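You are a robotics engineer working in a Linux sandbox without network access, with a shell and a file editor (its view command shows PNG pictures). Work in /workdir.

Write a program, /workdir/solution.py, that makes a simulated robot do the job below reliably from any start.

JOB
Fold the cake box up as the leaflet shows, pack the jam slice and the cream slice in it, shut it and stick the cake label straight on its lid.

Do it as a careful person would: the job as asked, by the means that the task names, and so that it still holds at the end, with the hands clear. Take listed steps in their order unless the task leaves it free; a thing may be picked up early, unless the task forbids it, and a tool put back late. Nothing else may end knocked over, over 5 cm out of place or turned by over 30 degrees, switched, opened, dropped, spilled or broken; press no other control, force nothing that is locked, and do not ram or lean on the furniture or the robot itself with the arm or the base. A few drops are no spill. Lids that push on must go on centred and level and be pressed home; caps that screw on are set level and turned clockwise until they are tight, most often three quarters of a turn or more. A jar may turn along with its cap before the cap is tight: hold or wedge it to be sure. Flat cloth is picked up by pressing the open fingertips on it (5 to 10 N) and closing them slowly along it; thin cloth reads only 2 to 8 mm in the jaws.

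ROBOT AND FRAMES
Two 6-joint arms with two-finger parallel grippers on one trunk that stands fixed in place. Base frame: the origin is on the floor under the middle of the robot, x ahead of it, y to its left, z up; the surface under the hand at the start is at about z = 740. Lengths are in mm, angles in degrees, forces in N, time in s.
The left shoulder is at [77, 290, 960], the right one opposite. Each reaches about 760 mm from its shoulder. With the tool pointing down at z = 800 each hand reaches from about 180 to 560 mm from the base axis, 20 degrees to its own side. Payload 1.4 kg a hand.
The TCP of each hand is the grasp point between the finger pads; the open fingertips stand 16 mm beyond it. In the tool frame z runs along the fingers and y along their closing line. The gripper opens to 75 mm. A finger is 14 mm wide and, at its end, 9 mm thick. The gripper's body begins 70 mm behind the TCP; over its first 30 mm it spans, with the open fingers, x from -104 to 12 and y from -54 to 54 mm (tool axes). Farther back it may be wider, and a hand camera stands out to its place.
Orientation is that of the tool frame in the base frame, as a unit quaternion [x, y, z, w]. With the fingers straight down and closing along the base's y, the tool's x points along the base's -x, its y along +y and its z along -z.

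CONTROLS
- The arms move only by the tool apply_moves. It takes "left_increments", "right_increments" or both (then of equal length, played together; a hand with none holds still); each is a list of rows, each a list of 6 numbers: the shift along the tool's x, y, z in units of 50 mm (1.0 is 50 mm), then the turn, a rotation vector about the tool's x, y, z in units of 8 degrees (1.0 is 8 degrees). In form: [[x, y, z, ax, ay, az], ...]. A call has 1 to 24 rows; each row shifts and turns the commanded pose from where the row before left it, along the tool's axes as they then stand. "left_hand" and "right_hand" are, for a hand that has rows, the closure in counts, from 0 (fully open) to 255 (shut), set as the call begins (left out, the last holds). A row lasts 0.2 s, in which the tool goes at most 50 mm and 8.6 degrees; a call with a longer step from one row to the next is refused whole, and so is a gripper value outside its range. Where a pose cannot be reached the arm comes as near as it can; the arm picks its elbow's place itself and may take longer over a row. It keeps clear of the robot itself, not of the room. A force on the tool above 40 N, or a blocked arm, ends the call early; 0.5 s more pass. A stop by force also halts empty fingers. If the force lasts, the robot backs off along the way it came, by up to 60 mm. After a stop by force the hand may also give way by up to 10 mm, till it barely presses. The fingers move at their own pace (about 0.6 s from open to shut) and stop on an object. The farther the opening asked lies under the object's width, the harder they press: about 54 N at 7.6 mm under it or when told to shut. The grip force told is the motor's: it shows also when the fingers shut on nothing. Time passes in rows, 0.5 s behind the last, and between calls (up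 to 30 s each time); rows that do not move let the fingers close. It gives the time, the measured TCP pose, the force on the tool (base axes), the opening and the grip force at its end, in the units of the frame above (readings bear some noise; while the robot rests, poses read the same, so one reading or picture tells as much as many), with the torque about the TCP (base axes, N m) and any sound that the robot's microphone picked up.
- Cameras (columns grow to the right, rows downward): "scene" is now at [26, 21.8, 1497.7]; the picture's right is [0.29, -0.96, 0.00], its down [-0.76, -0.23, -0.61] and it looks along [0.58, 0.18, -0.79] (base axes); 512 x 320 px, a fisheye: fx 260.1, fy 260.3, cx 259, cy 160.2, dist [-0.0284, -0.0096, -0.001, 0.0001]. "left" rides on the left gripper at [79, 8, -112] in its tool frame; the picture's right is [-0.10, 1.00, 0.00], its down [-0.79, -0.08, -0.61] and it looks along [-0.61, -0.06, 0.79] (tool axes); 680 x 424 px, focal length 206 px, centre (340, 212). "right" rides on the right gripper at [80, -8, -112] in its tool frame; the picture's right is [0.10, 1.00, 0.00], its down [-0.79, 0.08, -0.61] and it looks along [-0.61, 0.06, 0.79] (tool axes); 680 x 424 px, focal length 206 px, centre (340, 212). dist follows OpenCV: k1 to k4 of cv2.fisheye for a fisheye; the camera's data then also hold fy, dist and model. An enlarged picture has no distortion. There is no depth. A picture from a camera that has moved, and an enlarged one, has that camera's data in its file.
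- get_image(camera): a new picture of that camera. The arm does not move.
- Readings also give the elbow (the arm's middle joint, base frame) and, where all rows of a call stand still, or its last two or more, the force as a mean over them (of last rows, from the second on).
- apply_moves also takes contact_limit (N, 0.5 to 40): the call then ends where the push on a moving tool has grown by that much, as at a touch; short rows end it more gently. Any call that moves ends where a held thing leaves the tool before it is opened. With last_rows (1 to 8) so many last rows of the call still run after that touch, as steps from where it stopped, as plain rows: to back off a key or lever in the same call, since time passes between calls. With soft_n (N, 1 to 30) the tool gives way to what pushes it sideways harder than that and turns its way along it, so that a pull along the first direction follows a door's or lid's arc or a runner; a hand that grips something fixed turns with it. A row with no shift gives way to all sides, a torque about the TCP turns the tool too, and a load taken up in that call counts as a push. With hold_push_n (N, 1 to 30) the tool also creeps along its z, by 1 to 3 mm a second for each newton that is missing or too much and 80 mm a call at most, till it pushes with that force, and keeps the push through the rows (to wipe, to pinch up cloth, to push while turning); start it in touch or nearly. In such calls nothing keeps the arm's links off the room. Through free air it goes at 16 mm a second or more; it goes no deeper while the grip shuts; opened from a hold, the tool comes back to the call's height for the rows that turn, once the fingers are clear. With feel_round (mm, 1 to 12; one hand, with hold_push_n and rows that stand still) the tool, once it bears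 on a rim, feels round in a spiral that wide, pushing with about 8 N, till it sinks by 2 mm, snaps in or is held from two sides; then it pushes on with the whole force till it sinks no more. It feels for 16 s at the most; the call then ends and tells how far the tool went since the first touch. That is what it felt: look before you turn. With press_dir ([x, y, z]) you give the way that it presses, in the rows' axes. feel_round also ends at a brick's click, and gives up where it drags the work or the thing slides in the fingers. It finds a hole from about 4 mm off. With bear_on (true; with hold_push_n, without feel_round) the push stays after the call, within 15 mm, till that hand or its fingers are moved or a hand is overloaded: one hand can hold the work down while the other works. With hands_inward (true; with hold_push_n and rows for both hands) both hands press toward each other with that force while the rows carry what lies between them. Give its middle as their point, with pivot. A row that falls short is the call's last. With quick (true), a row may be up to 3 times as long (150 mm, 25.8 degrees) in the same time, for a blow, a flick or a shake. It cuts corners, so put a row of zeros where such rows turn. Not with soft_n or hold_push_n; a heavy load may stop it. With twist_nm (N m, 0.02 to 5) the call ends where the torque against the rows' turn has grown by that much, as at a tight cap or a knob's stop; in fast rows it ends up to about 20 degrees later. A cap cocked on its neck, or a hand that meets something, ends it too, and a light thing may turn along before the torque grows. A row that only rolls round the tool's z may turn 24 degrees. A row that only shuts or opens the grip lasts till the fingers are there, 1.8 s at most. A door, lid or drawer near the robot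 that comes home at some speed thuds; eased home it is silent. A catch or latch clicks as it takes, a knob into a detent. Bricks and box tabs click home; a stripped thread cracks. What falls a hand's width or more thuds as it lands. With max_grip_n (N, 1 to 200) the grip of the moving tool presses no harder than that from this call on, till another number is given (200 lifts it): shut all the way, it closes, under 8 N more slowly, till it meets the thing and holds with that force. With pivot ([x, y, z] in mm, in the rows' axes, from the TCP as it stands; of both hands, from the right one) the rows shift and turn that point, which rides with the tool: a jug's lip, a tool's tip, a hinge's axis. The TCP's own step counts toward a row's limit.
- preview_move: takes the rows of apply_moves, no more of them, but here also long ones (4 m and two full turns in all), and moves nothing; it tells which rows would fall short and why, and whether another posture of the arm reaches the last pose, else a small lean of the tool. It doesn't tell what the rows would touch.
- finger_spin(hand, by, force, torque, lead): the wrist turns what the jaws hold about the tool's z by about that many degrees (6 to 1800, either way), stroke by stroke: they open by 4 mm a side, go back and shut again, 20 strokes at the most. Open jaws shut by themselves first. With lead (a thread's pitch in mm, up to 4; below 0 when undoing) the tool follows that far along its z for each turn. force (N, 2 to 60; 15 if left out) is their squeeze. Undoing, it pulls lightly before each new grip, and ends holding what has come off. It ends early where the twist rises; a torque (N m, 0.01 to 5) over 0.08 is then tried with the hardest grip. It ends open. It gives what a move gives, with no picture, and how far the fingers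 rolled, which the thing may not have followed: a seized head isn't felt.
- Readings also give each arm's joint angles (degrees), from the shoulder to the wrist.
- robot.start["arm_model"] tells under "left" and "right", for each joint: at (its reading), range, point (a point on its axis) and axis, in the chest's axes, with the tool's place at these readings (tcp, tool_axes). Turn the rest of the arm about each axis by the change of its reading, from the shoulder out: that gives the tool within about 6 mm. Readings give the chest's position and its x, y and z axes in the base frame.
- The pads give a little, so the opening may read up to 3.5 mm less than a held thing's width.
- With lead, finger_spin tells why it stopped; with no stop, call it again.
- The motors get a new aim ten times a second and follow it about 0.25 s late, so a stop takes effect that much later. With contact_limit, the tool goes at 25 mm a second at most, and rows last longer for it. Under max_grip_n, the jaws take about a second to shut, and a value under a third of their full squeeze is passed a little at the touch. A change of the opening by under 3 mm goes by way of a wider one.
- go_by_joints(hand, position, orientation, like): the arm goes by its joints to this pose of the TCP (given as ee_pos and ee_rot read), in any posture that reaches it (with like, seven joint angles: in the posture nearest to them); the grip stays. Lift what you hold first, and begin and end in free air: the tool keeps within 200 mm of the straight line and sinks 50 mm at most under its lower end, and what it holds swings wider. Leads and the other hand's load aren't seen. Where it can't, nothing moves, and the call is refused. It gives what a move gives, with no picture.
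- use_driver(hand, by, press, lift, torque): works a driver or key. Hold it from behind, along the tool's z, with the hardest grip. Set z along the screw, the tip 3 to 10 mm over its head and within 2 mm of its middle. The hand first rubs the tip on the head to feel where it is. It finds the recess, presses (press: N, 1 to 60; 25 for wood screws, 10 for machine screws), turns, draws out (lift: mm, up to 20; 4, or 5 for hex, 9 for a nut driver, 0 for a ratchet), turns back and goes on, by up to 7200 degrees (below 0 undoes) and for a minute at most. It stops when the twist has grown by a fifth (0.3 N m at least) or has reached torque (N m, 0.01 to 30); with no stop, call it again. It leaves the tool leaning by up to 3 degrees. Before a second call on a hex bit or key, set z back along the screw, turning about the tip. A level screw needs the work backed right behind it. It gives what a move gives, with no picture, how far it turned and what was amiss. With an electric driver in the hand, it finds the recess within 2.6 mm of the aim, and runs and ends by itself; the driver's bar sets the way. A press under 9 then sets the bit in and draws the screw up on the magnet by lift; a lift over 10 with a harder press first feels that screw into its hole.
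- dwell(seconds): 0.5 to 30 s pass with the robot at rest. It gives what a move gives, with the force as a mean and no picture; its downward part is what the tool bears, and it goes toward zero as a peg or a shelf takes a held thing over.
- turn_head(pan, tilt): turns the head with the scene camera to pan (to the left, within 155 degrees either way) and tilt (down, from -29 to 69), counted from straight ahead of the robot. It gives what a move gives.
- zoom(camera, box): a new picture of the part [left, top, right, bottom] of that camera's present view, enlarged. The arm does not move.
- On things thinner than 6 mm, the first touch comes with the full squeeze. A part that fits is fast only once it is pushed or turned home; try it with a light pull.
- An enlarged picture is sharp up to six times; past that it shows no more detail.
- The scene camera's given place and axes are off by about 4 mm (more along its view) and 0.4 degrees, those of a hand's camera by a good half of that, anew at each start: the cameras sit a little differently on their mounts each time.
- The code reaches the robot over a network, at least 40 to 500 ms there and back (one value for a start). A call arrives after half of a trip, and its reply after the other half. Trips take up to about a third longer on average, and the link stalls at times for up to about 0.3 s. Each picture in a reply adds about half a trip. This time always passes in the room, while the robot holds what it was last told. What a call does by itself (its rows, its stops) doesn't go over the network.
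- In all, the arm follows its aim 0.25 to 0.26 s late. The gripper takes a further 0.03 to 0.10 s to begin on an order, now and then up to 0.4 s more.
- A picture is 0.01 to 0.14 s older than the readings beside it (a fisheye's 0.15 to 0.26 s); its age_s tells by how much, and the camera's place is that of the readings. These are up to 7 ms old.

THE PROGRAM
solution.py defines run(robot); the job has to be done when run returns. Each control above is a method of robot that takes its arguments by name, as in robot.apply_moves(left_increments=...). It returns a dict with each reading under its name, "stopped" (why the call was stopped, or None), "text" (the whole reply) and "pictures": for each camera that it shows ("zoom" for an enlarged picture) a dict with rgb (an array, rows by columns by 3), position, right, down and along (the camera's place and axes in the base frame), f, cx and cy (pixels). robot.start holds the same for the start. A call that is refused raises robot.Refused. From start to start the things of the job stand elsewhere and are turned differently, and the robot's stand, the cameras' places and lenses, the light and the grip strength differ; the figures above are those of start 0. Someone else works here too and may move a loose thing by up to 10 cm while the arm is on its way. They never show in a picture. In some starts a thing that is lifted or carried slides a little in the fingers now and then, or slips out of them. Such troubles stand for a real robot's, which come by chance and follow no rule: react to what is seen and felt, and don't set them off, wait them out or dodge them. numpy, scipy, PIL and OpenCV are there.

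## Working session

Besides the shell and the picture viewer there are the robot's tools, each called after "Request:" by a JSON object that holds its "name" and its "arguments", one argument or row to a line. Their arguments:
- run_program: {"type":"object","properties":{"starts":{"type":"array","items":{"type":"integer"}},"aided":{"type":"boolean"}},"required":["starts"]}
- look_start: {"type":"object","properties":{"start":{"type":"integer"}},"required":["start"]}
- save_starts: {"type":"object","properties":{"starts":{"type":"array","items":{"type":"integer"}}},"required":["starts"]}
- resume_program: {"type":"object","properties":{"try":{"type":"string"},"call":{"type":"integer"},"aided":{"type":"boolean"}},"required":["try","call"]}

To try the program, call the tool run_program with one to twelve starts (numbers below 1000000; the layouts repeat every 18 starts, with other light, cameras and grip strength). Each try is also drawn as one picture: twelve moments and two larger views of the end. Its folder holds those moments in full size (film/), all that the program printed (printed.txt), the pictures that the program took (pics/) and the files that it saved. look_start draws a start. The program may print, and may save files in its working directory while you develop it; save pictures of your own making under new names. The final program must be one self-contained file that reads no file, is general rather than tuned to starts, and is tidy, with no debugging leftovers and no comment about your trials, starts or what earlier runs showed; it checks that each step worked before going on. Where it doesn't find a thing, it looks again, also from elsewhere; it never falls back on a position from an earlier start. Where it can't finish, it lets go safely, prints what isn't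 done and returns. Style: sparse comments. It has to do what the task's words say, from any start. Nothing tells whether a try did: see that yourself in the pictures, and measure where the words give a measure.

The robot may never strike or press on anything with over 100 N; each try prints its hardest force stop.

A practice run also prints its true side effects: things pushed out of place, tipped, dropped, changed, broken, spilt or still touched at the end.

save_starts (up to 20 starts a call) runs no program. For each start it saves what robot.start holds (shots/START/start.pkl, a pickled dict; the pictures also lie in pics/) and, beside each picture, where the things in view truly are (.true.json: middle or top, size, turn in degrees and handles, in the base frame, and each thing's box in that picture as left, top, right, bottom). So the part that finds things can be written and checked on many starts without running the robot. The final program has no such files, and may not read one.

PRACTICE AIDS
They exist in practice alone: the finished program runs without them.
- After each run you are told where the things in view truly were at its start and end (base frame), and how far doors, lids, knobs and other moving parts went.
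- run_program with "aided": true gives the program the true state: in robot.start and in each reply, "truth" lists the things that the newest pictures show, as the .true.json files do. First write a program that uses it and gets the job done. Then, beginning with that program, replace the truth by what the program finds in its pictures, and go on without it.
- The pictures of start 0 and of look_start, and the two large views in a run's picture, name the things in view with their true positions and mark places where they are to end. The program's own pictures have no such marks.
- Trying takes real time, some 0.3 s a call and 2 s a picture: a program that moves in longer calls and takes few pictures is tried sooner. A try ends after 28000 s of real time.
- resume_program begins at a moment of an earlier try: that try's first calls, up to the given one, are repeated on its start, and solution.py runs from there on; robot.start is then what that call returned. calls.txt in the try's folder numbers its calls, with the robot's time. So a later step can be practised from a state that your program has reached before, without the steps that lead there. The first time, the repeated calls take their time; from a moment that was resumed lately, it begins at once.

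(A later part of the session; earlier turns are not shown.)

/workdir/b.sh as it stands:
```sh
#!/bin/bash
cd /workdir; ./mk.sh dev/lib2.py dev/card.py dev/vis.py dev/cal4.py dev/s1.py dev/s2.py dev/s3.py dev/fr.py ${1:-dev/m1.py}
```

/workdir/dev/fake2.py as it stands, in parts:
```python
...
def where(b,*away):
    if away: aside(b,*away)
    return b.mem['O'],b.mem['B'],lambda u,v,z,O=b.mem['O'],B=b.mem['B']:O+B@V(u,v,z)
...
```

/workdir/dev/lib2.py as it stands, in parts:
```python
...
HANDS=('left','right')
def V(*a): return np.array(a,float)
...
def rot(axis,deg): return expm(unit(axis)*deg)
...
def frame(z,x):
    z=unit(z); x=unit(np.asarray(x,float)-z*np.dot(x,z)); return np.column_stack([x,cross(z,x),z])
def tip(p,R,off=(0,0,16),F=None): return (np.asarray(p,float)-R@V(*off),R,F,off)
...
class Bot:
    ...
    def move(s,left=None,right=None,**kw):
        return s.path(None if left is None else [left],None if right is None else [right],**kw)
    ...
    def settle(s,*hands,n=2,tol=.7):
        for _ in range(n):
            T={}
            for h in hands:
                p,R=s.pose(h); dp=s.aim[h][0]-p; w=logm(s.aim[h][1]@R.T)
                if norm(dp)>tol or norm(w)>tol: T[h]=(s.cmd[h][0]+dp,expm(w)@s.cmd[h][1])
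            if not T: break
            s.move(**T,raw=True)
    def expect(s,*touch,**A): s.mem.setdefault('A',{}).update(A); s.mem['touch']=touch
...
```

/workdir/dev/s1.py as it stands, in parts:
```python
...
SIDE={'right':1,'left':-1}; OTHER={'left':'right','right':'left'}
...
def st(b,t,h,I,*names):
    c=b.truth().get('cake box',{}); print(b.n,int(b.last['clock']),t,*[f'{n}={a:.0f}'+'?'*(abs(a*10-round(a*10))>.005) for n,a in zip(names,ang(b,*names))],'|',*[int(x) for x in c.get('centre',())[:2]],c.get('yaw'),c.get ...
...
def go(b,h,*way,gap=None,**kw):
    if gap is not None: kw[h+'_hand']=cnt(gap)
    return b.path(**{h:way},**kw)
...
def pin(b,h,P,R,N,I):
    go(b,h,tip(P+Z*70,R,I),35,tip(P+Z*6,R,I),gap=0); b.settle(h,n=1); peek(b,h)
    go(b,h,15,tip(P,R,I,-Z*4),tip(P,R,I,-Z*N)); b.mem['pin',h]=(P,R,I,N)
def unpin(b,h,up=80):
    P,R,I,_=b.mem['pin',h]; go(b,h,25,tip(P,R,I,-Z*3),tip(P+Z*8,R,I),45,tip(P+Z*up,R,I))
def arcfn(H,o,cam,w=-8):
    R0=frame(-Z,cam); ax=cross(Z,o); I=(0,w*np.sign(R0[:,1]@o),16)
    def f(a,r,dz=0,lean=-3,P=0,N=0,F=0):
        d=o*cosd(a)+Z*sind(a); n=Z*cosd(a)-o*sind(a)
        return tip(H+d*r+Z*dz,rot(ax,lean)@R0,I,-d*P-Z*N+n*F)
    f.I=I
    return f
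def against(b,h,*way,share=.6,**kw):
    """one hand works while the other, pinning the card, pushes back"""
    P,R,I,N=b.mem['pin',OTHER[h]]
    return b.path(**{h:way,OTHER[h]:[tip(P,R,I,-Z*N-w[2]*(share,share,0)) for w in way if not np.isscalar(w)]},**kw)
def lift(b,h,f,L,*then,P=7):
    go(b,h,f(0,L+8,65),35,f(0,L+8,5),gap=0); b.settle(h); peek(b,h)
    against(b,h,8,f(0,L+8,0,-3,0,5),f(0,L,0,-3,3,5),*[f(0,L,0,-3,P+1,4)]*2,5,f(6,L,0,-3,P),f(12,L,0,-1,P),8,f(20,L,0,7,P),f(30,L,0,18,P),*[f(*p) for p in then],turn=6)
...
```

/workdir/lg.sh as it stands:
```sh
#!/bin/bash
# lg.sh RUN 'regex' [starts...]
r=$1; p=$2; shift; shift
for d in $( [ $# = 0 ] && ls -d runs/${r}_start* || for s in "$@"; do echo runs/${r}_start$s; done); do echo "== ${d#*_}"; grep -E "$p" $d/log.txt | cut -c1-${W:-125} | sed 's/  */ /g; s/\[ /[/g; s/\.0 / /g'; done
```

```bash
cd /workdir && cat dev/lib2.py dev/card.py
```

```text
import numpy as np, cv2, time, pickle, re
from scipy.spatial.transform import Rotation as Rot
np.set_printoptions(precision=1, suppress=True, linewidth=200)
RESUME=None
HANDS=('left','right')
def V(*a): return np.array(a,float)
def norm(v): return float(np.sqrt(np.dot(v,v)))
def unit(v):
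    v=np.asarray(v,float); return v/norm(v)
def cross(a,b): return np.array([a[1]*b[2]-a[2]*b[1],a[2]*b[0]-a[0]*b[2],a[0]*b[1]-a[1]*b[0]])
def expm(w): return cv2.Rodrigues(np.radians(np.asarray(w,float)))[0]
def logm(R): return np.degrees(Rot.from_matrix(R).as_rotvec())
def rot(axis,deg): return expm(unit(axis)*deg)
def sind(a): return np.sin(np.radians(a))
def cosd(a): return np.cos(np.radians(a))
X,Y,Z=np.eye(3)
DOWN=np.diag([-1.,1,-1])
def frame(z,x):
    z=unit(z); x=unit(np.asarray(x,float)-z*np.dot(x,z)); return np.column_stack([x,cross(z,x),z])
def tip(p,R,off=(0,0,16),F=None): return (np.asarray(p,float)-R@V(*off),R,F,off)
JP=V([60,300,919],[80,300,960],[80,300,1224],[325,300,1284],[364.5,300,1210],[325,300,1174.7])
JA=V([0,0,-1],[0,1,0],[0,1,0],[0,1,0],[1,0,0],[0,0,1])
Q0=V(0,0,90,90,90,0); QLO=V(-148,-88,2,-88,2,-118); QHI=V(173,118,175,88,178,118)
KP=V(80,80,80,10,10,10)
def fk(h,q):
    m=V(1,1 if h=='left' else -1,1); pts=np.vstack([JP,(281,300,1043.7)])*m; ax=JA*(m if h=='left' else -m); R=DOWN
    for j in range(6):
        Q=expm(ax[j]*(q[j]-Q0[j])); o=pts[j].copy()
        pts[j:]=(pts[j:]-o)@Q.T+o; ax[j:]=ax[j:]@Q.T; R=Q@R
    p=pts[6]
    return p,R,np.vstack([np.cross(ax,p-pts[:6]).T,ax.T]),pts[:6]
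def ik(h,p,R,q=None):
    """joint angles for a pose, whatever their stops, and by how far the arm is too short"""
    s=1 if h=='left' else -1; w=p+R@V(-44,0,-166.3)-(60,s*300,960); q1=np.degrees(np.arctan2(-s*w[1],w[0])); M=expm(Z*s*q1)@R@DOWN
    pitch=np.arctan2(M[0,2],M[2,2]); x=np.hypot(w[0],w[1])-20+74*np.sin(pitch); z=w[2]+74*np.cos(pitch); upper,fore=264,252.24
    bend=np.arccos(np.clip((x*x+z*z-upper**2-fore**2)/(2*upper*fore),-1,1)); q2=np.degrees(np.arctan2(x,z)-np.arctan2(fore*np.sin(bend),upper+fore*np.cos(bend))); q4=np.degrees(bend)+13.761
    return V(q1,q2,q4,np.degrees(pitch)-q2-q4+180,90-s*np.degrees(np.arcsin(np.clip(M[1,2],-1,1))),s*np.degrees(np.arctan2(M[1,0],M[1,1]))),max(np.hypot(x,z)-upper-fore,0)
def slack(h,p,R,q=None):
    q,e=ik(h,p,R)
    return min((q-QLO).min(),(QHI-q).min(),q[2]-30)-e
MID=V(20,40,90,50,90,0); GAIN=1-V(7,0,2.5,7,3.5,0)/1000; PLAY=V(.16,0,0,.06,.04,.03); HOME=V(0,45,85,50,90,0)
def arm_shift(h,error):
    """the joints' zero errors turn the tool but hardly move it at HOME; the shoulders sag a little"""
    s=1 if h=='left' else -1; Q=expm((.41*s,-.22,0)); o=V(60,300*s,919)
    return o-Q@o+error[6:]+fk(h,HOME)[0]-fk(h,HOME+error[:6])[0],Q
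def true_pose(h,q,error):
    t,Q=arm_shift(h,error); p,R=fk(h,MID+(q-MID)*GAIN+error[:6])[:2]
    return t+Q@p,Q@R
def on_deck(p,R):
    camera=p+R@V(79,0,-112)
    return camera[0]<194 and camera[2]<894
def joints(r,h): return np.delete(V(*r[h+'_joint angles']),2)
def proj(c,P):
    d=np.asarray(P,float)-c['position']; x,y,z=d@c['right'],d@c['down'],d@c['along']
    if c.get('model')=='fisheye':
        r=np.hypot(x,y)+1e-9; t=np.arctan2(r,z); k=c['dist']; td=t*(1+k[0]*t**2+k[1]*t**4+k[2]*t**6+k[3]*t**8)
        return np.stack([c['cx']+c['f']*td*x/r,c['cy']+c['fy']*td*y/r],-1)
    return np.stack([c['cx']+c['f']*x/z,c['cy']+c['f']*y/z],-1)
STD=('clock','left_','right_','chest','head pan','left joints','right joints')
class Bot:
    strict=True
    def __init__(s,robot):
        s.r=robot; s.last=s.reply=robot.start; s.n=0; s.log={}; s.mem={}; s.hist=[]; s.marks=[]
        s.off={h:np.zeros(9) for h in HANDS}
        s.cmd={h:s.read(h) for h in HANDS}; s.aim=dict(s.cmd)
        if RESUME:
            s.n,s.log=RESUME[0],pickle.loads(bytes.fromhex(RESUME[1])); s.cmd,s.aim,s.off,s.mem=pickle.loads(s.log[s.n])
    def call(s,name,**kw):
        r=getattr(s.r,name)(**kw); s.n+=1
        if 'left_ee_pos' in r: s.last=r
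        s.reply=r
        ex=[l for l in r['text'].split('\n') if not l.startswith(STD) and l!='taken' and 'times; it has' not in l]
        if 'commanded pose is now the measured' in r['text']: s.cmd={h:s.read(h) for h in HANDS}
        elif 'out of reach' in r['text']: s.cmd.update({h:s.read(h) for h in HANDS if h+'_increments' in kw})
        ex=[l[:200] for l in ex if not l.startswith('stops so far')]
        if ex: print(f'  [{s.n}]',ex)
        s.hist.append((s.n,name,kw,dict(s.cmd),{k:v for k,v in r.items() if k not in('pictures',)},{k:{a:b for a,b in v.items() if a!='rgb'} for k,v in r.get('pictures',{}).items()}))
        s.save()
        return r
    def dump(s):
        pickle.dump(s.hist,open('hist.pkl','wb')); pickle.dump((s.marks,s.off,s.mem),open('marks.pkl','wb')); pickle.dump(s.log,open('state.pkl','wb'))
    def save(s):
        s.log[s.n]=pickle.dumps((s.cmd,s.aim,s.off,{k:v for k,v in s.mem.items() if k!='head'}))
    def read(s,h):
        return np.array(s.last[h+'_ee_pos']),Rot.from_quat(s.last[h+'_ee_rot']).as_matrix()
    def q(s,h): return joints(s.last,h)
    def command(s,h,p,R,F=None,off=(0,0,16)):
        """what to ask for so that the tool truly gets to p, R and pushes there with the force F"""
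        t,Q=arm_shift(h,s.off[h]); q=ik(h,Q.T@(p-t),Q.T@R)[0]; q=MID+(q-s.off[h][:6]-MID)/GAIN
        if F is not None: q=q+np.degrees(fk(h,q)[2].T@np.r_[F,cross(R@V(*off),F)]/1000/KP)
        return fk(h,q)[:2]
    def angles_now(s,h):
        q=ik(h,*s.read(h))[0]
        return q-PLAY*np.tanh((ik(h,*s.cmd[h])[0]-q)/.3)
    def within_reach(s,h,p,R,F=None,off=(0,0,16)):
        """leans the tool toward the shoulder where the wrist would meet its stop"""
        point=p+R@V(*off); axis=cross((point-JP[0]*(1,1 if h=='left' else -1,1))*(1,1,0),Z)
        for lean in range(0,26,2):
            w=tip(point,rot(axis,lean)@R,off,F); q,e=ik(h,*w[:2],s.q(h))
            if q[3]-s.off[h][3]<83 and q[2]>28: break
        else: return p,R,F,off
        for _ in range(6):
            if on_deck(*w[:2]): w=tip(point,rot(Y,2)@w[1],off,F); lean+=2
        if lean and hasattr(type(s.r),'physical'): s.r.warn({h+' LEAN':(-lean,)})
        return w
    def pose(s,h): return true_pose(h,s.angles_now(h),s.off[h])
    def at(s,h,off=(0,0,16)):
        p,R=s.pose(h); return p+R@V(*off)
    def path(s,left=None,right=None,step=48,turn=8.5,hold=0,raw=False,**kw):
        """way points per hand; a bare number among them sets the length of the rows from there on"""
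        T={}; pace={}
        for h,way in zip(HANDS,(left,right)):
            for w in way or ():
                if np.isscalar(w): pace[len(T.get(h,()))]=w
                else: T.setdefault(h,[]).append(w)
        if not raw:
            T={h:[s.within_reach(h,*w) for w in t] for h,t in T.items()}
            if hasattr(type(s.r),'physical'): s.r.physical(s.aim,T,kw)
            for h,t in T.items(): s.aim[h]=t[-1]
            T={h:[s.command(h,*w) for w in t] for h,t in T.items()}
        poses={h:[s.cmd[h]] for h in T}
        for k in range(max(map(len,T.values()))):
            step=pace.get(k,step); legs={h:(*poses[h][-1],*t[min(k,len(t)-1)]) for h,t in T.items()}
            n=int(max(max(norm(p-p0)/step,norm(logm(R0.T@R))/turn) for p0,R0,p,R in legs.values()))+1
            for h,(p0,R0,p,R) in legs.items(): poses[h]+=[(p0+(p-p0)*i/n,R0@expm(logm(R0.T@R)*i/n)) for i in range(1,n+1)]
        poses={h:t+t[-1:]*hold for h,t in poses.items()}; N=len(poses[h])-1
        for i in range(0,N,24):
            part={h:t[i:i+25] for h,t in poses.items()}; s.cmd.update({h:t[-1] for h,t in part.items()}); before=dict(s.cmd)
            r=s.call('apply_moves',**{h+'_increments':[[*map(float,R0.T@(p-p0)/50),*map(float,logm(R0.T@R)/8)] for (p0,R0),(p,R) in zip(t,t[1:])] for h,t in part.items()},**kw)
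            if 'left the tool' in r['text']:
                done=i+int(re.search(r'row (\d+)',r['text'])[1])
                return s.path(**{h:poses[h][min(done,N):] if h in T else [before[h]] for h in HANDS},raw=True,**kw)
            if r['stopped'] or 'out of reach' in r['text']: raise RuntimeError('cut short')
        return s.last
    def move(s,left=None,right=None,**kw):
        return s.path(None if left is None else [left],None if right is None else [right],**kw)
    def still(s,hands,n=1,**kw):
        before=dict(s.cmd); r=s.call('apply_moves',**{h+'_increments':[[0.]*6]*n for h in hands},**kw)
        if r['stopped']: r=s.path(**{h:[before[h]] for h in HANDS},raw=True,hold=2,**kw)
        return r
    def grip(s,h,gap,n=1,**kw):
        return s.still([h],n,**{h+'_hand':int(round(np.clip(255*(1-gap/75),0,255)))},**kw)
    def settle(s,*hands,n=2,tol=.7):
        for _ in range(n):
            T={}
            for h in hands:
                p,R=s.pose(h); dp=s.aim[h][0]-p; w=logm(s.aim[h][1]@R.T)
                if norm(dp)>tol or norm(w)>tol: T[h]=(s.cmd[h][0]+dp,expm(w)@s.cmd[h][1])
            if not T: break
            s.move(**T,raw=True)
    def expect(s,*touch,**A): s.mem.setdefault('A',{}).update(A); s.mem['touch']=touch
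    def local(s,p): return s.mem['B'].T@(p-s.mem['O']) if 'O' in s.mem else p
    def show(s,tag='',hands=HANDS,off=(0,0,16)):
        for h in hands:
            p,R=s.read(h); pc,Rc=s.cmd[h]; B=s.mem.get('B',np.eye(3)); Rt=B.T@s.pose(h)[1]
            print(f'[{s.n}]',tag,h[0],s.local(s.at(h,off)),'lean',np.degrees(np.arctan2(-Rt[:2,2],-Rt[2,2])),'err',B.T@(p-pc),B.T@logm(R@Rc.T),'F',B.T@V(*s.last[h+'_force']),'q',np.round(s.q(h)).astype(int),'gap',s.last[h+'_finger_gap'],s.last[h+'_gripper_force'])
    def pic(s,cam): return s.call('get_image',camera=cam)['pictures'][cam]
    def zoom(s,cam,c,P,half):
        u,v=proj(c,P); H,W=c['rgb'].shape[:2]
        u=np.clip(u,half,W-half); v=np.clip(v,half,H-half)
        return s.call('zoom',camera=cam,box=[int(u-half),int(v-half),int(u+half),int(v+half)])['pictures']['zoom']
    def truth(s):
        return {t['name'].replace('cake box ',''):t for t in s.reply.get('truth',[])}
    def angles(s,tag=''):
        T=s.truth(); b=T.get('cake box',{})
        print(f'[{s.n}]',tag,b.get('centre'),b.get('yaw'),b.get('tilt'),{''.join(w[0] for w in n.split()):int(t['now']) for n,t in sorted(T.items()) if 'now' in t})
def run(robot):
    import contextlib,traceback
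    b=Bot(robot); err='done'
    with open('log.txt','w') as f,contextlib.redirect_stdout(f) if not hasattr(type(robot),'physical') else contextlib.nullcontext():
        try: main(b)
        except Exception as e:
            err=repr(e)[:100]+' '+' '.join(f'{t.name}:{t.lineno}' for t in traceback.extract_tb(e.__traceback__)[1:5]); print(traceback.format_exc())
        finally: b.dump()
    print(b.n,err)
def mirror(half): return half+[(-u,v) for u,v in half[::-1]]
def panel_table():
    notch=[(10.5*sind(a),-98+10.5*cosd(a)) for a in(0,45,90)]
    corner=[(51.3+22*cosd(a),212.1+22*sind(a)) for a in(0,30,60,90)]
    ear=[(83.3,48.6),(121,48.6),(125.2,53),(125.2,81),(100,95.5),(83.3,97)]
    wing=[(77.3,100.5),(84,101.6),(90.7,104.1),(100.7,111.6),(121.4,138.3),(121.4,167.8),(77.3,182.6)]
    T={'base':(None,None,None,mirror([(85.6,-46),(85.6,46)])),
       'fw':('base',(0,-46),(0,-1),mirror(notch+[(83.3,-98),(83.3,-46)])),
       'bw':('base',(0,46),(0,1),mirror([(83.3,46),(83.3,98)])),
       'l':('bw',(0,98),(0,1),mirror([(77.3,98),(77.3,187.6)])),
       'tf':('l',(0,187.6),(0,1),mirror([(73.3,187.6)]+corner))}
    for n,s in(('r',1),('l',-1)):
        for name,parent,u,poly in(('fe','fw',83.3,[(u,-v) for u,v in ear]),('be','bw',83.3,ear),('lw','l',77.3,wing),
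                ('ow','base',85.6,[(85.6,-47),(137.9,-47),(137.9,47),(85.6,47)]),
                ('wt',n+'ow',137.9,[(137.9,-44.2),(142.6,-44),(142.6,44),(137.9,44.2)]),
                ('iw',n+'wt',142.6,[(142.6,-44),(193.3,-41.2),(193.3,41.2),(142.6,44)])):
            T[n+name]=(parent,(s*u,0),(s,0),[(s*a,c) for a,c in poly])
    return T
PANELS=panel_table()
def fold(A):
    """turn and shift of every panel in the box's frame, for the hinge angles A"""
    F={}
    for name,(parent,at,out,_) in PANELS.items():
        if parent is None: F[name]=(np.eye(3),Z*.75); continue
        R,t=F[parent]; Q=expm(V(out[1],-out[0],0)*A.get(name,0)); h=V(*at,0); F[name]=(R@Q,t+R@(h-Q@h))
    return F
```

```bash
cd /workdir && cat dev/s2.py dev/s3.py dev/fr.py dev/m1.py
```

```text
def hold_front(b,h,w0=80,u=48,lean=35):
    O,B,W=where(b); U,Vv=B[:,0],B[:,1]; s=SIDE[h]; b.expect('fw')
    def f(w,out=0,N=0):
        R=rot(U,90-w)@rot(Vv,s*lean)@frame(-Z,s*U)
        return tip(W(s*u,-46-28*cosd(w),28*sind(w))-R[:,2]*out+Z*out*.3,R,F=-Z*N)
    go(b,h,f(w0,65),f(w0,32),gap=30); b.settle(h,n=1); peek(b,h); go(b,h,15,f(w0)); b.grip(h,0,1,max_grip_n=30)
    go(b,h,10,f(w0,0,4),f(93,0,5),f(91,0,3),turn=4); b.expect(fw=90); b.mem['front',h]=[f(90),f(88,35),f(88,70)]
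def free_front(b,h):
    w=b.mem['front',h]; b.expect('fw'); go(b,h,w[0]); b.grip(h,24,1,max_grip_n=200); go(b,h,25,*w[1:])
def need(b,**lim):
    for n,(lo,hi) in lim.items():
        a=ang(b,n)[0]
        if not lo<=a<=hi and not hasattr(type(b.r),'physical'): where(b,*HANDS); raise RuntimeError(f'{n}={a}')
def resync(b,*hs):
    for h in hs:
        p,R=b.cmd[h]; b.call('go_by_joints',hand=h,position=[*map(float,p)],orientation=[*map(float,Rot.from_matrix(R).as_quat())],like=list(b.last[h+'_joint angles'])); b.cmd[h]=(p,R)
def shut(b,h='right',u=50,T=120,r=32):
    O,B,W=where(b,*HANDS); bw,l,t0=ang(b,'bw','l','tf'); th0=bw+l; U,Vv=B[:,0],B[:,1]; s=SIDE[h]; I=(0,0,16); nm=('fw','bw','l','tf','llw','rlw'); e=lambda a:Vv*cosd(a)+Z*sind(a); H=W(s*u,46,52.7)
    tool=lambda lean,side=15:rot(U,lean)@rot(Vv,s*side)@frame(-Z,s*U); y=np.sign(tool(0)[:,1]@Vv)
    def push(th,t,G,lean,roll=0,P=0,N=0,off=0,up=0):
        return tip(H+89.6*e(th)+(r+roll)*e(th+t)-(.75+off)*e(th+t+90)+Z*up,tool(lean),(0,-y*(G/2+(8 if roll<0 else 0)),16),-P*e(th)-Z*N)
    def press(th,G,lean,N,up=0): return tip(H+(89.6-r)*e(th)-.75*e(th+90)+Z*up,tool(lean),(0,y*G/2,16),-Z*N)
    b.expect('tf','l'); G=44
    def edge(th,t,lean,P=0,off=0,up=0): return tip(H+89.6*e(th)+46.4*e(th+t)+Vv*off+Z*up,tool(lean),(0,-y*(G/2+11),5),-P*e(th))
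    hold_front(b,OTHER[h],90,42,42); b.expect('tf','l')
    d=52*(e(bw)-Z); go(b,h,edge(th0,t0,28,off=14+d@Vv,up=35),30,edge(th0,t0,28,off=14+d@Vv,up=d[2]),gap=G); b.settle(h,n=1); peek(b,h)
    for way in((edge(th0+3,t0+3,28,2),edge((th0+56)/2+2,(t0+90)/2,22,3)),(edge(56,90,12,5),push(65,108,G,5,1,7)),(push(78,T,G,-2,1,9),),(push(90,T,G,-6,0,9),)):
        go(b,h,8,*way,turn=5); st(b,'push',h,I,*nm)
    b.expect(l=0,tf=T); free_front(b,OTHER[h]); aside(b,OTHER[h]); b.expect('tf','l')
    G=2*r*cosd(T/2)+1.5; go(b,h,6,push(104,T,G,-8,0,7,1),push(112,T,G,-6,0,2,6),gap=G); st(b,'wedge',h,I,*nm); b.expect('tf','l','llw','rlw')
    for th in(125,138,148,157):
        go(b,h,8,press(th,G,min(th-T,30),6),turn=6); b.expect('tf','l','llw','rlw',l=th-90,tf=T); st(b,th,h,I,*nm)
    for th,lean,G in((158,20,42),(159,8,52),(161,0,60)):
        go(b,h,6,press(th,G,lean,5),gap=G,turn=5); st(b,(th,lean),h,I,*nm)
    b.expect('tf','l',l=88,tf=90)
    for th,N in((172,6),(180,7),(181,12)):
        go(b,h,6,press(th,G,-5,N),hold=2); st(b,(th,N),h,I,*nm)
    go(b,h,6,press(180,G,-5,0),press(180,G,-5,0,12),30,press(180,G,-5,0,70)); st(b,'shut',h,I,*nm)
def stow(b,*hs): b.move(**{h:(V(270,320,1020) if h=='left' else V(230,-420,1020),rot(Y,-12)@DOWN) for h in hs},hold=1)
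def heading(B): return float(np.degrees(np.arctan2(B[1,0],B[0,0])))
def survey(b):
    b.call('turn_head',pan=0,tilt=62); stow(b,*HANDS); c=scene(b)
    level=np.percentile(plan_view(c,(480,0),TABLE,250,10)[0][...,1],20)
    score,O,yaw=find_box(c,(400,-30),200,{},np.arange(-180,180,6.),level)
    b.mem.update(O=O,B=rot(Z,yaw),table=find_table(c,O,yaw)[0]); print('box',round(score,2),O,yaw,b.mem['table'])
    for name,near,z,reach in((SLICES[0],(440,230),767,260),(SLICES[1],(440,230),767,260),('cake label',(440,-390),815,190)):
        score,P,yaw=find(c,name,near,z,reach); b.mem[name]=(P,yaw); t=b.truth().get(name); print(name,round(score,2),P,round(yaw),t and(t['centre'],t['yaw']))
def locate(b,name):
    P,yaw=b.mem[name]; c=scene(b,P,50); score,P,yaw=find(c,name,P,P[2],90)
    t=b.truth().get(name)
    if t: Pt=world(b,V(*t['centre'][:2],P[2])); yt=t['yaw']+heading(b.mem['d'][1]); print(' ',name,round(score,2),P-Pt,round((yaw-yt+90)%180-90,1)); P,yaw=Pt,yt
    b.mem[name]=(P,yaw); return P,yaw
def close_look(b,h,name):
    P,yaw=b.mem[name]; score,Q,turn=find(true_cam(b,h,b.pic(h)),name,P,P[2],25,yaw); print('  close',name,round(score,2),Q-P,round((turn-yaw+90)%180-90,1))
def block(u0,u1,v0,v1): return V((u0,v0,0),(u1,v0,0),(u1,v1,0),(u0,v1,0))
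def feeder_points(b):
    P,yaw=b.mem['cake label']
    return P+V(*[(u,v,0) for u in np.linspace(-60,60,5) for v in np.linspace(-35,108,5)])@rot(Z,yaw).T
def first_hand(b):
    """the hand with more room at its side flap"""
    O,B=b.mem['O'],b.mem['B']; near=(feeder_points(b)-O)@B
    if B[0,1]<0 or((near[:,0]<335)&(abs(near[:,1]-15)<130)).any(): return 'left'
    room={h:slack(h,*tip(O+B@V(s*175,-18,30),B@rot(Y,s*52)@frame(-Z,-Y))[:2]) for h,s in SIDE.items()}
    return 'right' if room['left']<min(3,room['right']) else 'left'
def stages(b):
    """where the blank lies for the flaps, for the walls and for the rest"""
    T=b.mem['table']; feeder=feeder_points(b)
    def place(x,y,yaw,near,far,right,depth):
        x=min(x,T['foot']-depth); close=feeder[(feeder[:,0]>x-near)&(feeder[:,0]<x+far),1]
        return V(x,max([y,*close+right]),TABLE),yaw
    return place(max(345,T['edge']+42),-10,-90,110,140,325,238),place(max(355,T['edge']+70),-70,0,130,90,260,160),place(max(360,T['edge']+70),-10,-90,130,240,235,180)
def track(b,O,yaw,O2,yaw2,A):
    """places and turns on the way, kept between the robot and the leaflet"""
    P=np.vstack(list(corners(A).values())); way=[]
    for t in np.linspace(0,1,9):
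        Q=O+(O2-O)*t; B=rot(Z,yaw+(yaw2-yaw)*t); x=P@B[0]
        if 0<t<1: Q[0]=max(min(Q[0],b.mem['table']['foot']-x.max()),180-x.min())
        way.append((Q,B))
    return way
def carry(b,h,s,O2,yaw2):
    O,B,W=where(b,*HANDS); way=track(b,O,heading(B),O2,yaw2,b.mem['A']); k=1 if s==SIDE[h] else -1; b.expect('riw','liw')
    def f(O,B,up=0,u=141):
        toward=np.sign((V(60,-SIDE[h]*300,0)-O-B[:,0]*s*141)@B[:,0])
        for lean in range(0,22,3):
            Q=B@rot(Y,toward*lean); w=tip(O+B@V(s*u,0,2)+Q@Z*(26+up),Q@frame(-Z,-k*Y))
            if slack(h,*w[:2])>8: break
        return w
    u=handle_at(b,s); go(b,h,f(O,B,50,u),f(O,B,32,u),gap=45); b.settle(h,n=1); peek(b,h); go(b,h,15,f(O,B,0,u)); b.grip(h,0,1,max_grip_n=20); b.mem.update(O=O2,B=way[-1][1]); b.expect(*PANELS)
    go(b,h,35,*[f(*w) for w in way[1:]],turn=7,hold=1); b.grip(h,45,1,max_grip_n=200); b.expect(); go(b,h,f(*way[-1],55)); st(b,'carried',h,(0,0,16))
def slice_grip(yaw,lean): return rot(Z,yaw)@rot(Y,-lean)@DOWN
def in_reach(h,P,R): return all(slack(h,*tip(P+Z*z,R)[:2])>6 for z in(0,55)) and not on_deck(*tip(P,R)[:2])
def grasp_of(P,yaw,leans,skews):
    for lean in leans:
        for skew in skews:
            for turn in sorted((yaw+skew+k+180)%360-180 for k in(0,180)):
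                if abs(turn+25)<120 and in_reach('left',V(*P[:2],TABLE+7),slice_grip(turn,lean)): return turn,lean
def take_slice(b,name,turn,lean):
    h='left'; R=slice_grip(turn,lean); P=V(*b.mem[name][0][:2],TABLE+7); b.expect('base','low','lwt','liw')
    go(b,h,tip(P+Z*90,R),tip(P+Z*45,R),gap=68); b.settle(h,n=1); close_look(b,h,name); t=b.truth().get(name)
    if not hasattr(type(b.r),'physical') and(not t or norm((world(b,V(*t['centre']))-P)[:2])>8): print('MOVED'); go(b,h,tip(P+Z*90,R)); stow(b,h); P,yaw=locate(b,name); return take_slice(b,name,*grasp_of(P,yaw,(lean,15,25,35,45),(0,15,-15)))
    go(b,h,15,tip(P,R)); b.grip(h,0,1,max_grip_n=8); go(b,h,35,tip(P+Z*55,R)); print('  took',name,turn,lean,b.last[h+'_finger_gap'])
def clear_slices(b,poses):
    """moves the slices out of the way of the blank in all the given poses"""
    T=b.mem['table']; mm=5; busy=np.ones((200,200),np.uint8)
    def mark(img,P): cv2.fillConvexPoly(img,np.round((P[:,:2]-(0,-300))/mm).astype(np.int32),0)
    for O,B,shape in poses:
        for P in shape: mark(busy,O+P@B.T)
    x,y=np.meshgrid(np.arange(200)*mm,np.arange(200)*mm-300); room=cv2.distanceTransform(busy,cv2.DIST_L2,5)*mm
    for name in sorted(SLICES,key=lambda n:b.mem[n][0][0]):
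        stow(b,'left'); P,yaw=locate(b,name)
        if room[int(P[1]+300)//mm,int(P[0])//mm]>55 and grasp_of(P,yaw,(20,),(0,)): continue
        other=b.mem[SLICES[name==SLICES[0]]][0]
        score=np.minimum(room,75)-.05*np.hypot(x-400,y-330)-1e3*((x<max(T['edge']+55,310))|(x>540)|(y>min(T['wall']-100,470))|(y<100)|(np.hypot(x-other[0],y-other[1])<105))
        k=np.unravel_index(score.argmax(),x.shape); Q=V(x[k],y[k],TABLE+7)
        turn,lean=grasp_of(P,yaw,(0,15,25,35,45),(0,)) or grasp_of(P,yaw,(15,25,35,45),(15,-15,30,-30,40,-40))
        turn2=next(t for t in(0,-25,25,-50,-75,-100) if in_reach('left',Q,slice_grip(t,lean))); R=slice_grip(turn2,lean)
        if hasattr(type(b.r),'physical'): say(name,P,round(yaw),'grip',round(turn),lean,'to',Q,turn2,'room',round(room[k]))
        take_slice(b,name,turn,lean); go(b,'left',35,tip(Q+Z*55,R),tip(Q+Z*8,R),tip(Q,R),hold=1); b.grip('left',68,1,max_grip_n=200); go(b,'left',tip(Q+Z*90,R)); b.mem[name]=(V(*Q[:2],767),turn2+(yaw-turn+90)%180-90)
def pack(b,name,u,lean=20):
    h='left'; stow(b,h); O,B,W=where(b,'right'); P,yaw=locate(b,name); take_slice(b,name,*grasp_of(P,yaw,(lean,),(0,10,-10))); b.expect()
    R=slice_grip(heading(B)+90,lean); Q=W(u,2,8.5); p,R0=b.aim[h][:2]
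    go(b,h,35,(p+Z*30,R0),tip(Q+Z*85,R),tip(Q+Z*58,R)); b.settle(h); peek(b,h); go(b,h,15,tip(Q+Z*6,R)); b.settle(h,n=1); go(b,h,8,tip(Q,R),hold=1); print('  down',b.last[h+'_finger_gap'])
    b.grip(h,50,1,max_grip_n=200); go(b,h,25,tip(Q+Z*90,R)); peek(b,h); t=b.truth().get(name); print('  packed',t and(b.local(world(b,V(*t['centre']))),t['yaw']-heading(B),t.get('tilt')))
def label(b):
    h='right'; stow(b,h); O,B,W=where(b,'left'); P,yaw=locate(b,'cake label'); F=rot(Z,yaw)[:,1]; R=frame(-Z,-F); G=P-F*24
    go(b,h,tip(G+Z*60,R),tip(G+Z*25,R),gap=62); b.settle(h); close_look(b,h,'cake label')
    go(b,h,tip(G+Z*12,R),10,tip(G-Z*6,R)); b.settle(h); b.grip(h,49,1,max_grip_n=200); go(b,h,2,tip(G-Z*10,R),gap=43,hold=2); b.grip(h,38,2)
    go(b,h,8,tip(G+Z*8,R),25,tip(G+Z*40,R)); peek(b,h); R=frame(-Z,-B[:,1]); Q=W(22,-24,54.5); b.expect('l')
    go(b,h,35,tip(Q+Z*60,R),tip(Q+Z*25,R)); b.settle(h); peek(b,h); go(b,h,8,tip(Q,R),tip(Q,R,F=-Z*2))
    b.grip(h,48,2); b.grip(h,58,2); go(b,h,10,tip(Q+Z*30,R)); peek(b,h)
    for v in(0,-24,24):
        Q=W(22,v,54.5); go(b,h,tip(Q+Z*12,R),gap=12,hold=2); go(b,h,8,tip(Q,R),tip(Q,R,F=-Z*5),hold=2); go(b,h,15,tip(Q+Z*12,R))
    go(b,h,tip(Q+Z*70,R)); where(b,*HANDS); t=b.truth().get('cake label'); print('  label',t and(b.local(world(b,V(*t['centre']))),t['yaw']-heading(B),t.get('tilt')))
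def prepare(b):
    S1,S2,S3=stages(b); O,B=b.mem['O'],b.mem['B']; yaw=heading(B); backward=B[0,1]<0; flat=list(corners({}).values()); k=-1 if backward else 1
    first=first_hand(b); second='left' if backward else OTHER[first]
    legs=[('left',1,(V(max(S2[0][0],380),S2[0][1],TABLE),0)),('right',1,S1)] if backward else[(first,SIDE[first],S1)]
    poses=[(S2[0],np.eye(3),[block(-60,60,187,285)])]; at=(O,yaw)
    for h,pose in((first,(O,B*(k,k,1))),(second,(S1[0],rot(Z,-90)))):
        if h=='left': poses.append((*pose,[block(-290,0,-50,100)]))
    for to in[l[2] for l in legs]+[S2,S3]: poses+=[(*w,flat) for w in track(b,*at,*to,{})]; at=to
    if hasattr(type(b.r),'physical'): say(S1[0][:2],S2[0][:2],S3[0][:2],first)
    clear_slices(b,poses); sideflap(b,first)
    where(b,*HANDS); need(b,**{('r' if backward else first[0])+'wt':(45,100)})
    for h,s,to in legs: carry(b,h,s,*to)
    sideflap(b,second); wing(b,'right'); wing(b,'left'); need(b,llw=(72,110),rlw=(72,110)); carry(b,'right',1,*S2)
    return S3
def main(b):
    survey(b); t=b.truth()['cake box']; calibrate(b); b.mem['d']=(b.mem['O'],b.mem['B']@rot(Z,-t['yaw']),V(*t['centre'][:2],740)); print('CAL',b.n,b.mem['O']-b.mem['d'][2],heading(b.mem['d'][1])); locate(b,'cake label')
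    rest(b,prepare(b))
def rest(b,S3):
    front(b); back(b); need(b,bw=(65,100)); front2(b); need(b,fw=(78,100)); carry(b,'right',1,*S3)
    where(b,*HANDS); clamp(b,'left'); ear(b,'right',-1); ear(b,'right',1); unclamp(b,'left'); need(b,rfe=(60,100),rbe=(60,100))
    where(b,*HANDS); clamp(b,'right'); ear(b,'left',-1); ear(b,'left',1); need(b,lfe=(60,100),lbe=(60,100))
    holder(b,'left'); side(b,'right',True); unpin(b,'left'); where(b,*HANDS); need(b,row=(83,97),riw=(78,105))
    holder(b,'right'); side(b,'left'); wing_in(b,'left'); unpin(b,'right'); where(b,*HANDS); holder(b,'left'); wing_in(b,'right'); unpin(b,'left'); where(b,*HANDS); need(b,low=(83,97),liw=(78,105)); print('TRAY',b.n)
    pack(b,SLICES[0],33); pack(b,SLICES[1],-31); shut(b); where(b,*HANDS); b.angles(); need(b,l=(75,100)); label(b); b.angles()
```

```bash
cd /workdir
cat > dev/e43.py <<'E'
def sideflap(b,h,v=-18):
    O,B,W=where(b,*HANDS); k=1 if B[0,1]>0 else -1; B=B*(k,k,1); W=lambda *p:O+B@V(*p); U,Vv=B[:,0],B[:,1]; s=SIDE[h]; g=OTHER[h]; nm=['lr'[s*k>0]+n for n in('ow','wt','iw')]; b.expect(*nm)
    b.move(**{h:tip(W(s*215,v,110),frame(-Z,-Vv)),g:tip(W(s*20,v,110),rot(Vv,-s*30)@frame(-Z,-Vv))})
    pin(b,g,W(s*100,v,1.5),rot(Vv,-s*48)@frame(-Z,-Vv),11,(0,8*s,16)); L=55.3
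    if not b.mem.get('tested'):
      b.mem['tested']=1
      for gap,lean in((75,3),(75,1.5),(75,0)):
        f=arcfn(W(s*138,v,0),s*U,-Vv,gap/2)
        go(b,h,35,f(0,L+8,25,lean),f(0,L+8,6,lean),gap=gap); b.settle(h)
        against(b,h,8,f(0,L+8,0,lean,0,5),f(0,L,0,lean,3,5),*[f(0,L,0,lean,7,4)]*2); st(b,('push',gap,lean),h,f.I,*nm)
        against(b,h,5,f(6,L,0,lean+1,6.5),f(12,L,0,8,6),8,f(16,L,0,14,5.5),turn=6); st(b,'  up',h,f.I,*nm)
        against(b,h,15,f(8,L+10,3,8))
    f=arcfn(W(s*138,v,0),s*U,-Vv); lift(b,h,f,L,(36,L,0,26,5)); st(b,'lift',h,f.I,*nm); against(b,h,15,f(25,L+12,0,15))
    f=arcfn(W(s*138,v,0),s*U,-Vv,24)
    go(b,h,25,f(0,L+10,22,8),f(0,L+10,5,6),gap=48); b.settle(h,n=1); st(b,'rest',h,f.I,*nm)
    against(b,h,8,f(0,L+8,.5,6,0,4),f(0,L,.5,6,2,4),*[f(0,L,.5,6,6,3)]*2); st(b,'push',h,f.I,*nm); against(b,h,5,f(6,L,0,8,6),f(12,L,0,14,5),8,f(18,L,0,22,4.5),turn=6); st(b,'lift',h,f.I,*nm)
    against(b,h,8,f(24,54,0,32,3.5),f(30,52,0,44,2.5),f(37,46,0,53,1.5),turn=6); st(b,'pad',h,f.I,*nm)
    for way in(((42,32,0,55,1.5,0,1),(44,18,0,55,2,0,2)),((62,19,0,55,-1,0,2.5),(85,22,0,55,-1.5,0,2.5)),
               ((104,25,0,55,-1.5,0,3),(120,26,0,55,-1.5,0,3),(129,26,0,57,-1,0,3))):
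        go(b,h,8,*[f(*p) for p in way]); st(b,way[-1][0],h,f.I,*nm)
    f=arcfn(W(s*138,v,0),s*U,-Vv); go(b,h,15,f(132,36,0,56,0,0,3),gap=0); go(b,h,8,f(144,31,0,48,0,0,4),f(155,26,0,42,0,0,6)); st(b,155,h,f.I,*nm)
    go(b,h,15,f(140,28,0,42),f(110,32,0,38),f(70,45,0,30),30,f(65,90,0,20)); b.expect(**{nm[1]:78,nm[2]:4}); unpin(b,g); st(b,'flap',h,f.I,*nm)
def wing(b,h): raise RuntimeError('end')
E
cat dev/m1.py dev/e43.py > dev/m2.py; ./b.sh dev/m2.py; time python3 dev/fake2.py 0 | tail -20; ./lg.sh 077 'took|lift|pad' | head -40
```

```text
[345. -10.] [355. -70.] [360. -10.] right
jam slice [343. 174. 767.] -146 grip 34 0 to [410. 375. 747.] 0 room 95
cream slice [386. 272. 767.] -6 grip -6 0 to [505. 330. 747.] 0 room 78
sideflap 1 | P arms 0,1,fing,fing,L681; arms -7,4,body,fing,L682;
sideflap 2 | P arms 6,0,fing,fing,L692;
dry run done
== start0
 took jam slice 34.43269969325959 0 41.5
 took cream slice -5.567300306740407 0 41.5
61 95 lift row=0 rwt=1 riw=1 | 426 -39 -119 [163 -5 24] [3 -5 1]
62 97 pad row=0 rwt=1 riw=1 | 426 -39 -119 [173 -16 28] [0 3 -3]
== start10
 took jam slice 10.71098409569521 0 41.2
 took cream slice -43.28901590430479 15 42.1
61 92 lift low=0 lwt=1 liw=1 | 427 -31 -57 [-156 -8 28] [-3 0 1]
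62 94 pad low=0 lwt=1 liw=1 | 427 -31 -57 [-173 -16 29] [0 -1 -5]
== start14
 took cream slice -114.77356731659629 0 41.3
 took jam slice -63.77356731659631 45 41.5
61 107 lift low=0 lwt=1 liw=1 | 442 21 -96 [-164 -23 14] [-1 -1 2]
62 109 pad low=0 lwt=1 liw=1 | 442 21 -96 [-172 -20 26] [-4 10 -1]
== start2
 took jam slice -59.186494755241654 0 41.8
 took cream slice -120.18649475524165 0 41.3
60 98 lift low=0 lwt=1 liw=1 | 313 -47 -83 [-166 -9 22] [-1 -2 1]
61 100 pad low=0 lwt=1 liw=1 | 313 -47 -83 [-174 -18 29] [0 0 -4]
== start5
 took jam slice -88.22494472880983 0 41.6
52 86 lift low=0 lwt=1 liw=1 | 320 -40 -117 [-164 -21 18] [-1 0 -1]
53 88 pad low=0 lwt=1 liw=1 | 320 -40 -117 [-169 -19 27] [-3 4 -1]
== start7
 took cream slice -1.0546363645766519 0 41.6
 took jam slice -86.05463636457665 0 41.2
61 96 lift row=0 rwt=0 riw=-0 | 379 -127 55 [158 24 10] [0 9 1]
62 98 pad row=0 rwt=0 riw=-0 | 379 -127 55 [170 18 28] [20 -41 -1]
real	0m26.912s
user	0m25.640s
sys	0m0.211s
```

```bash
cd /workdir && sed -i 's/((75,3),(75,1.5),(75,0))/((60,3.5),(60,2),(60,.5))/' dev/e43.py && cat dev/m1.py dev/e43.py > dev/m2.py; ./b.sh dev/m2.py; python3 dev/fake2.py 0 | tail -5
```

```text
jam slice [343. 174. 767.] -146 grip 34 0 to [410. 375. 747.] 0 room 95
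cream slice [386. 272. 767.] -6 grip -6 0 to [505. 330. 747.] 0 room 78
sideflap 1 | arms -2,9,body,fing,L681; P arms 6,0,fing,fing,L692;
sideflap 2 | P arms 6,0,fing,fing,L692;
dry run done
```

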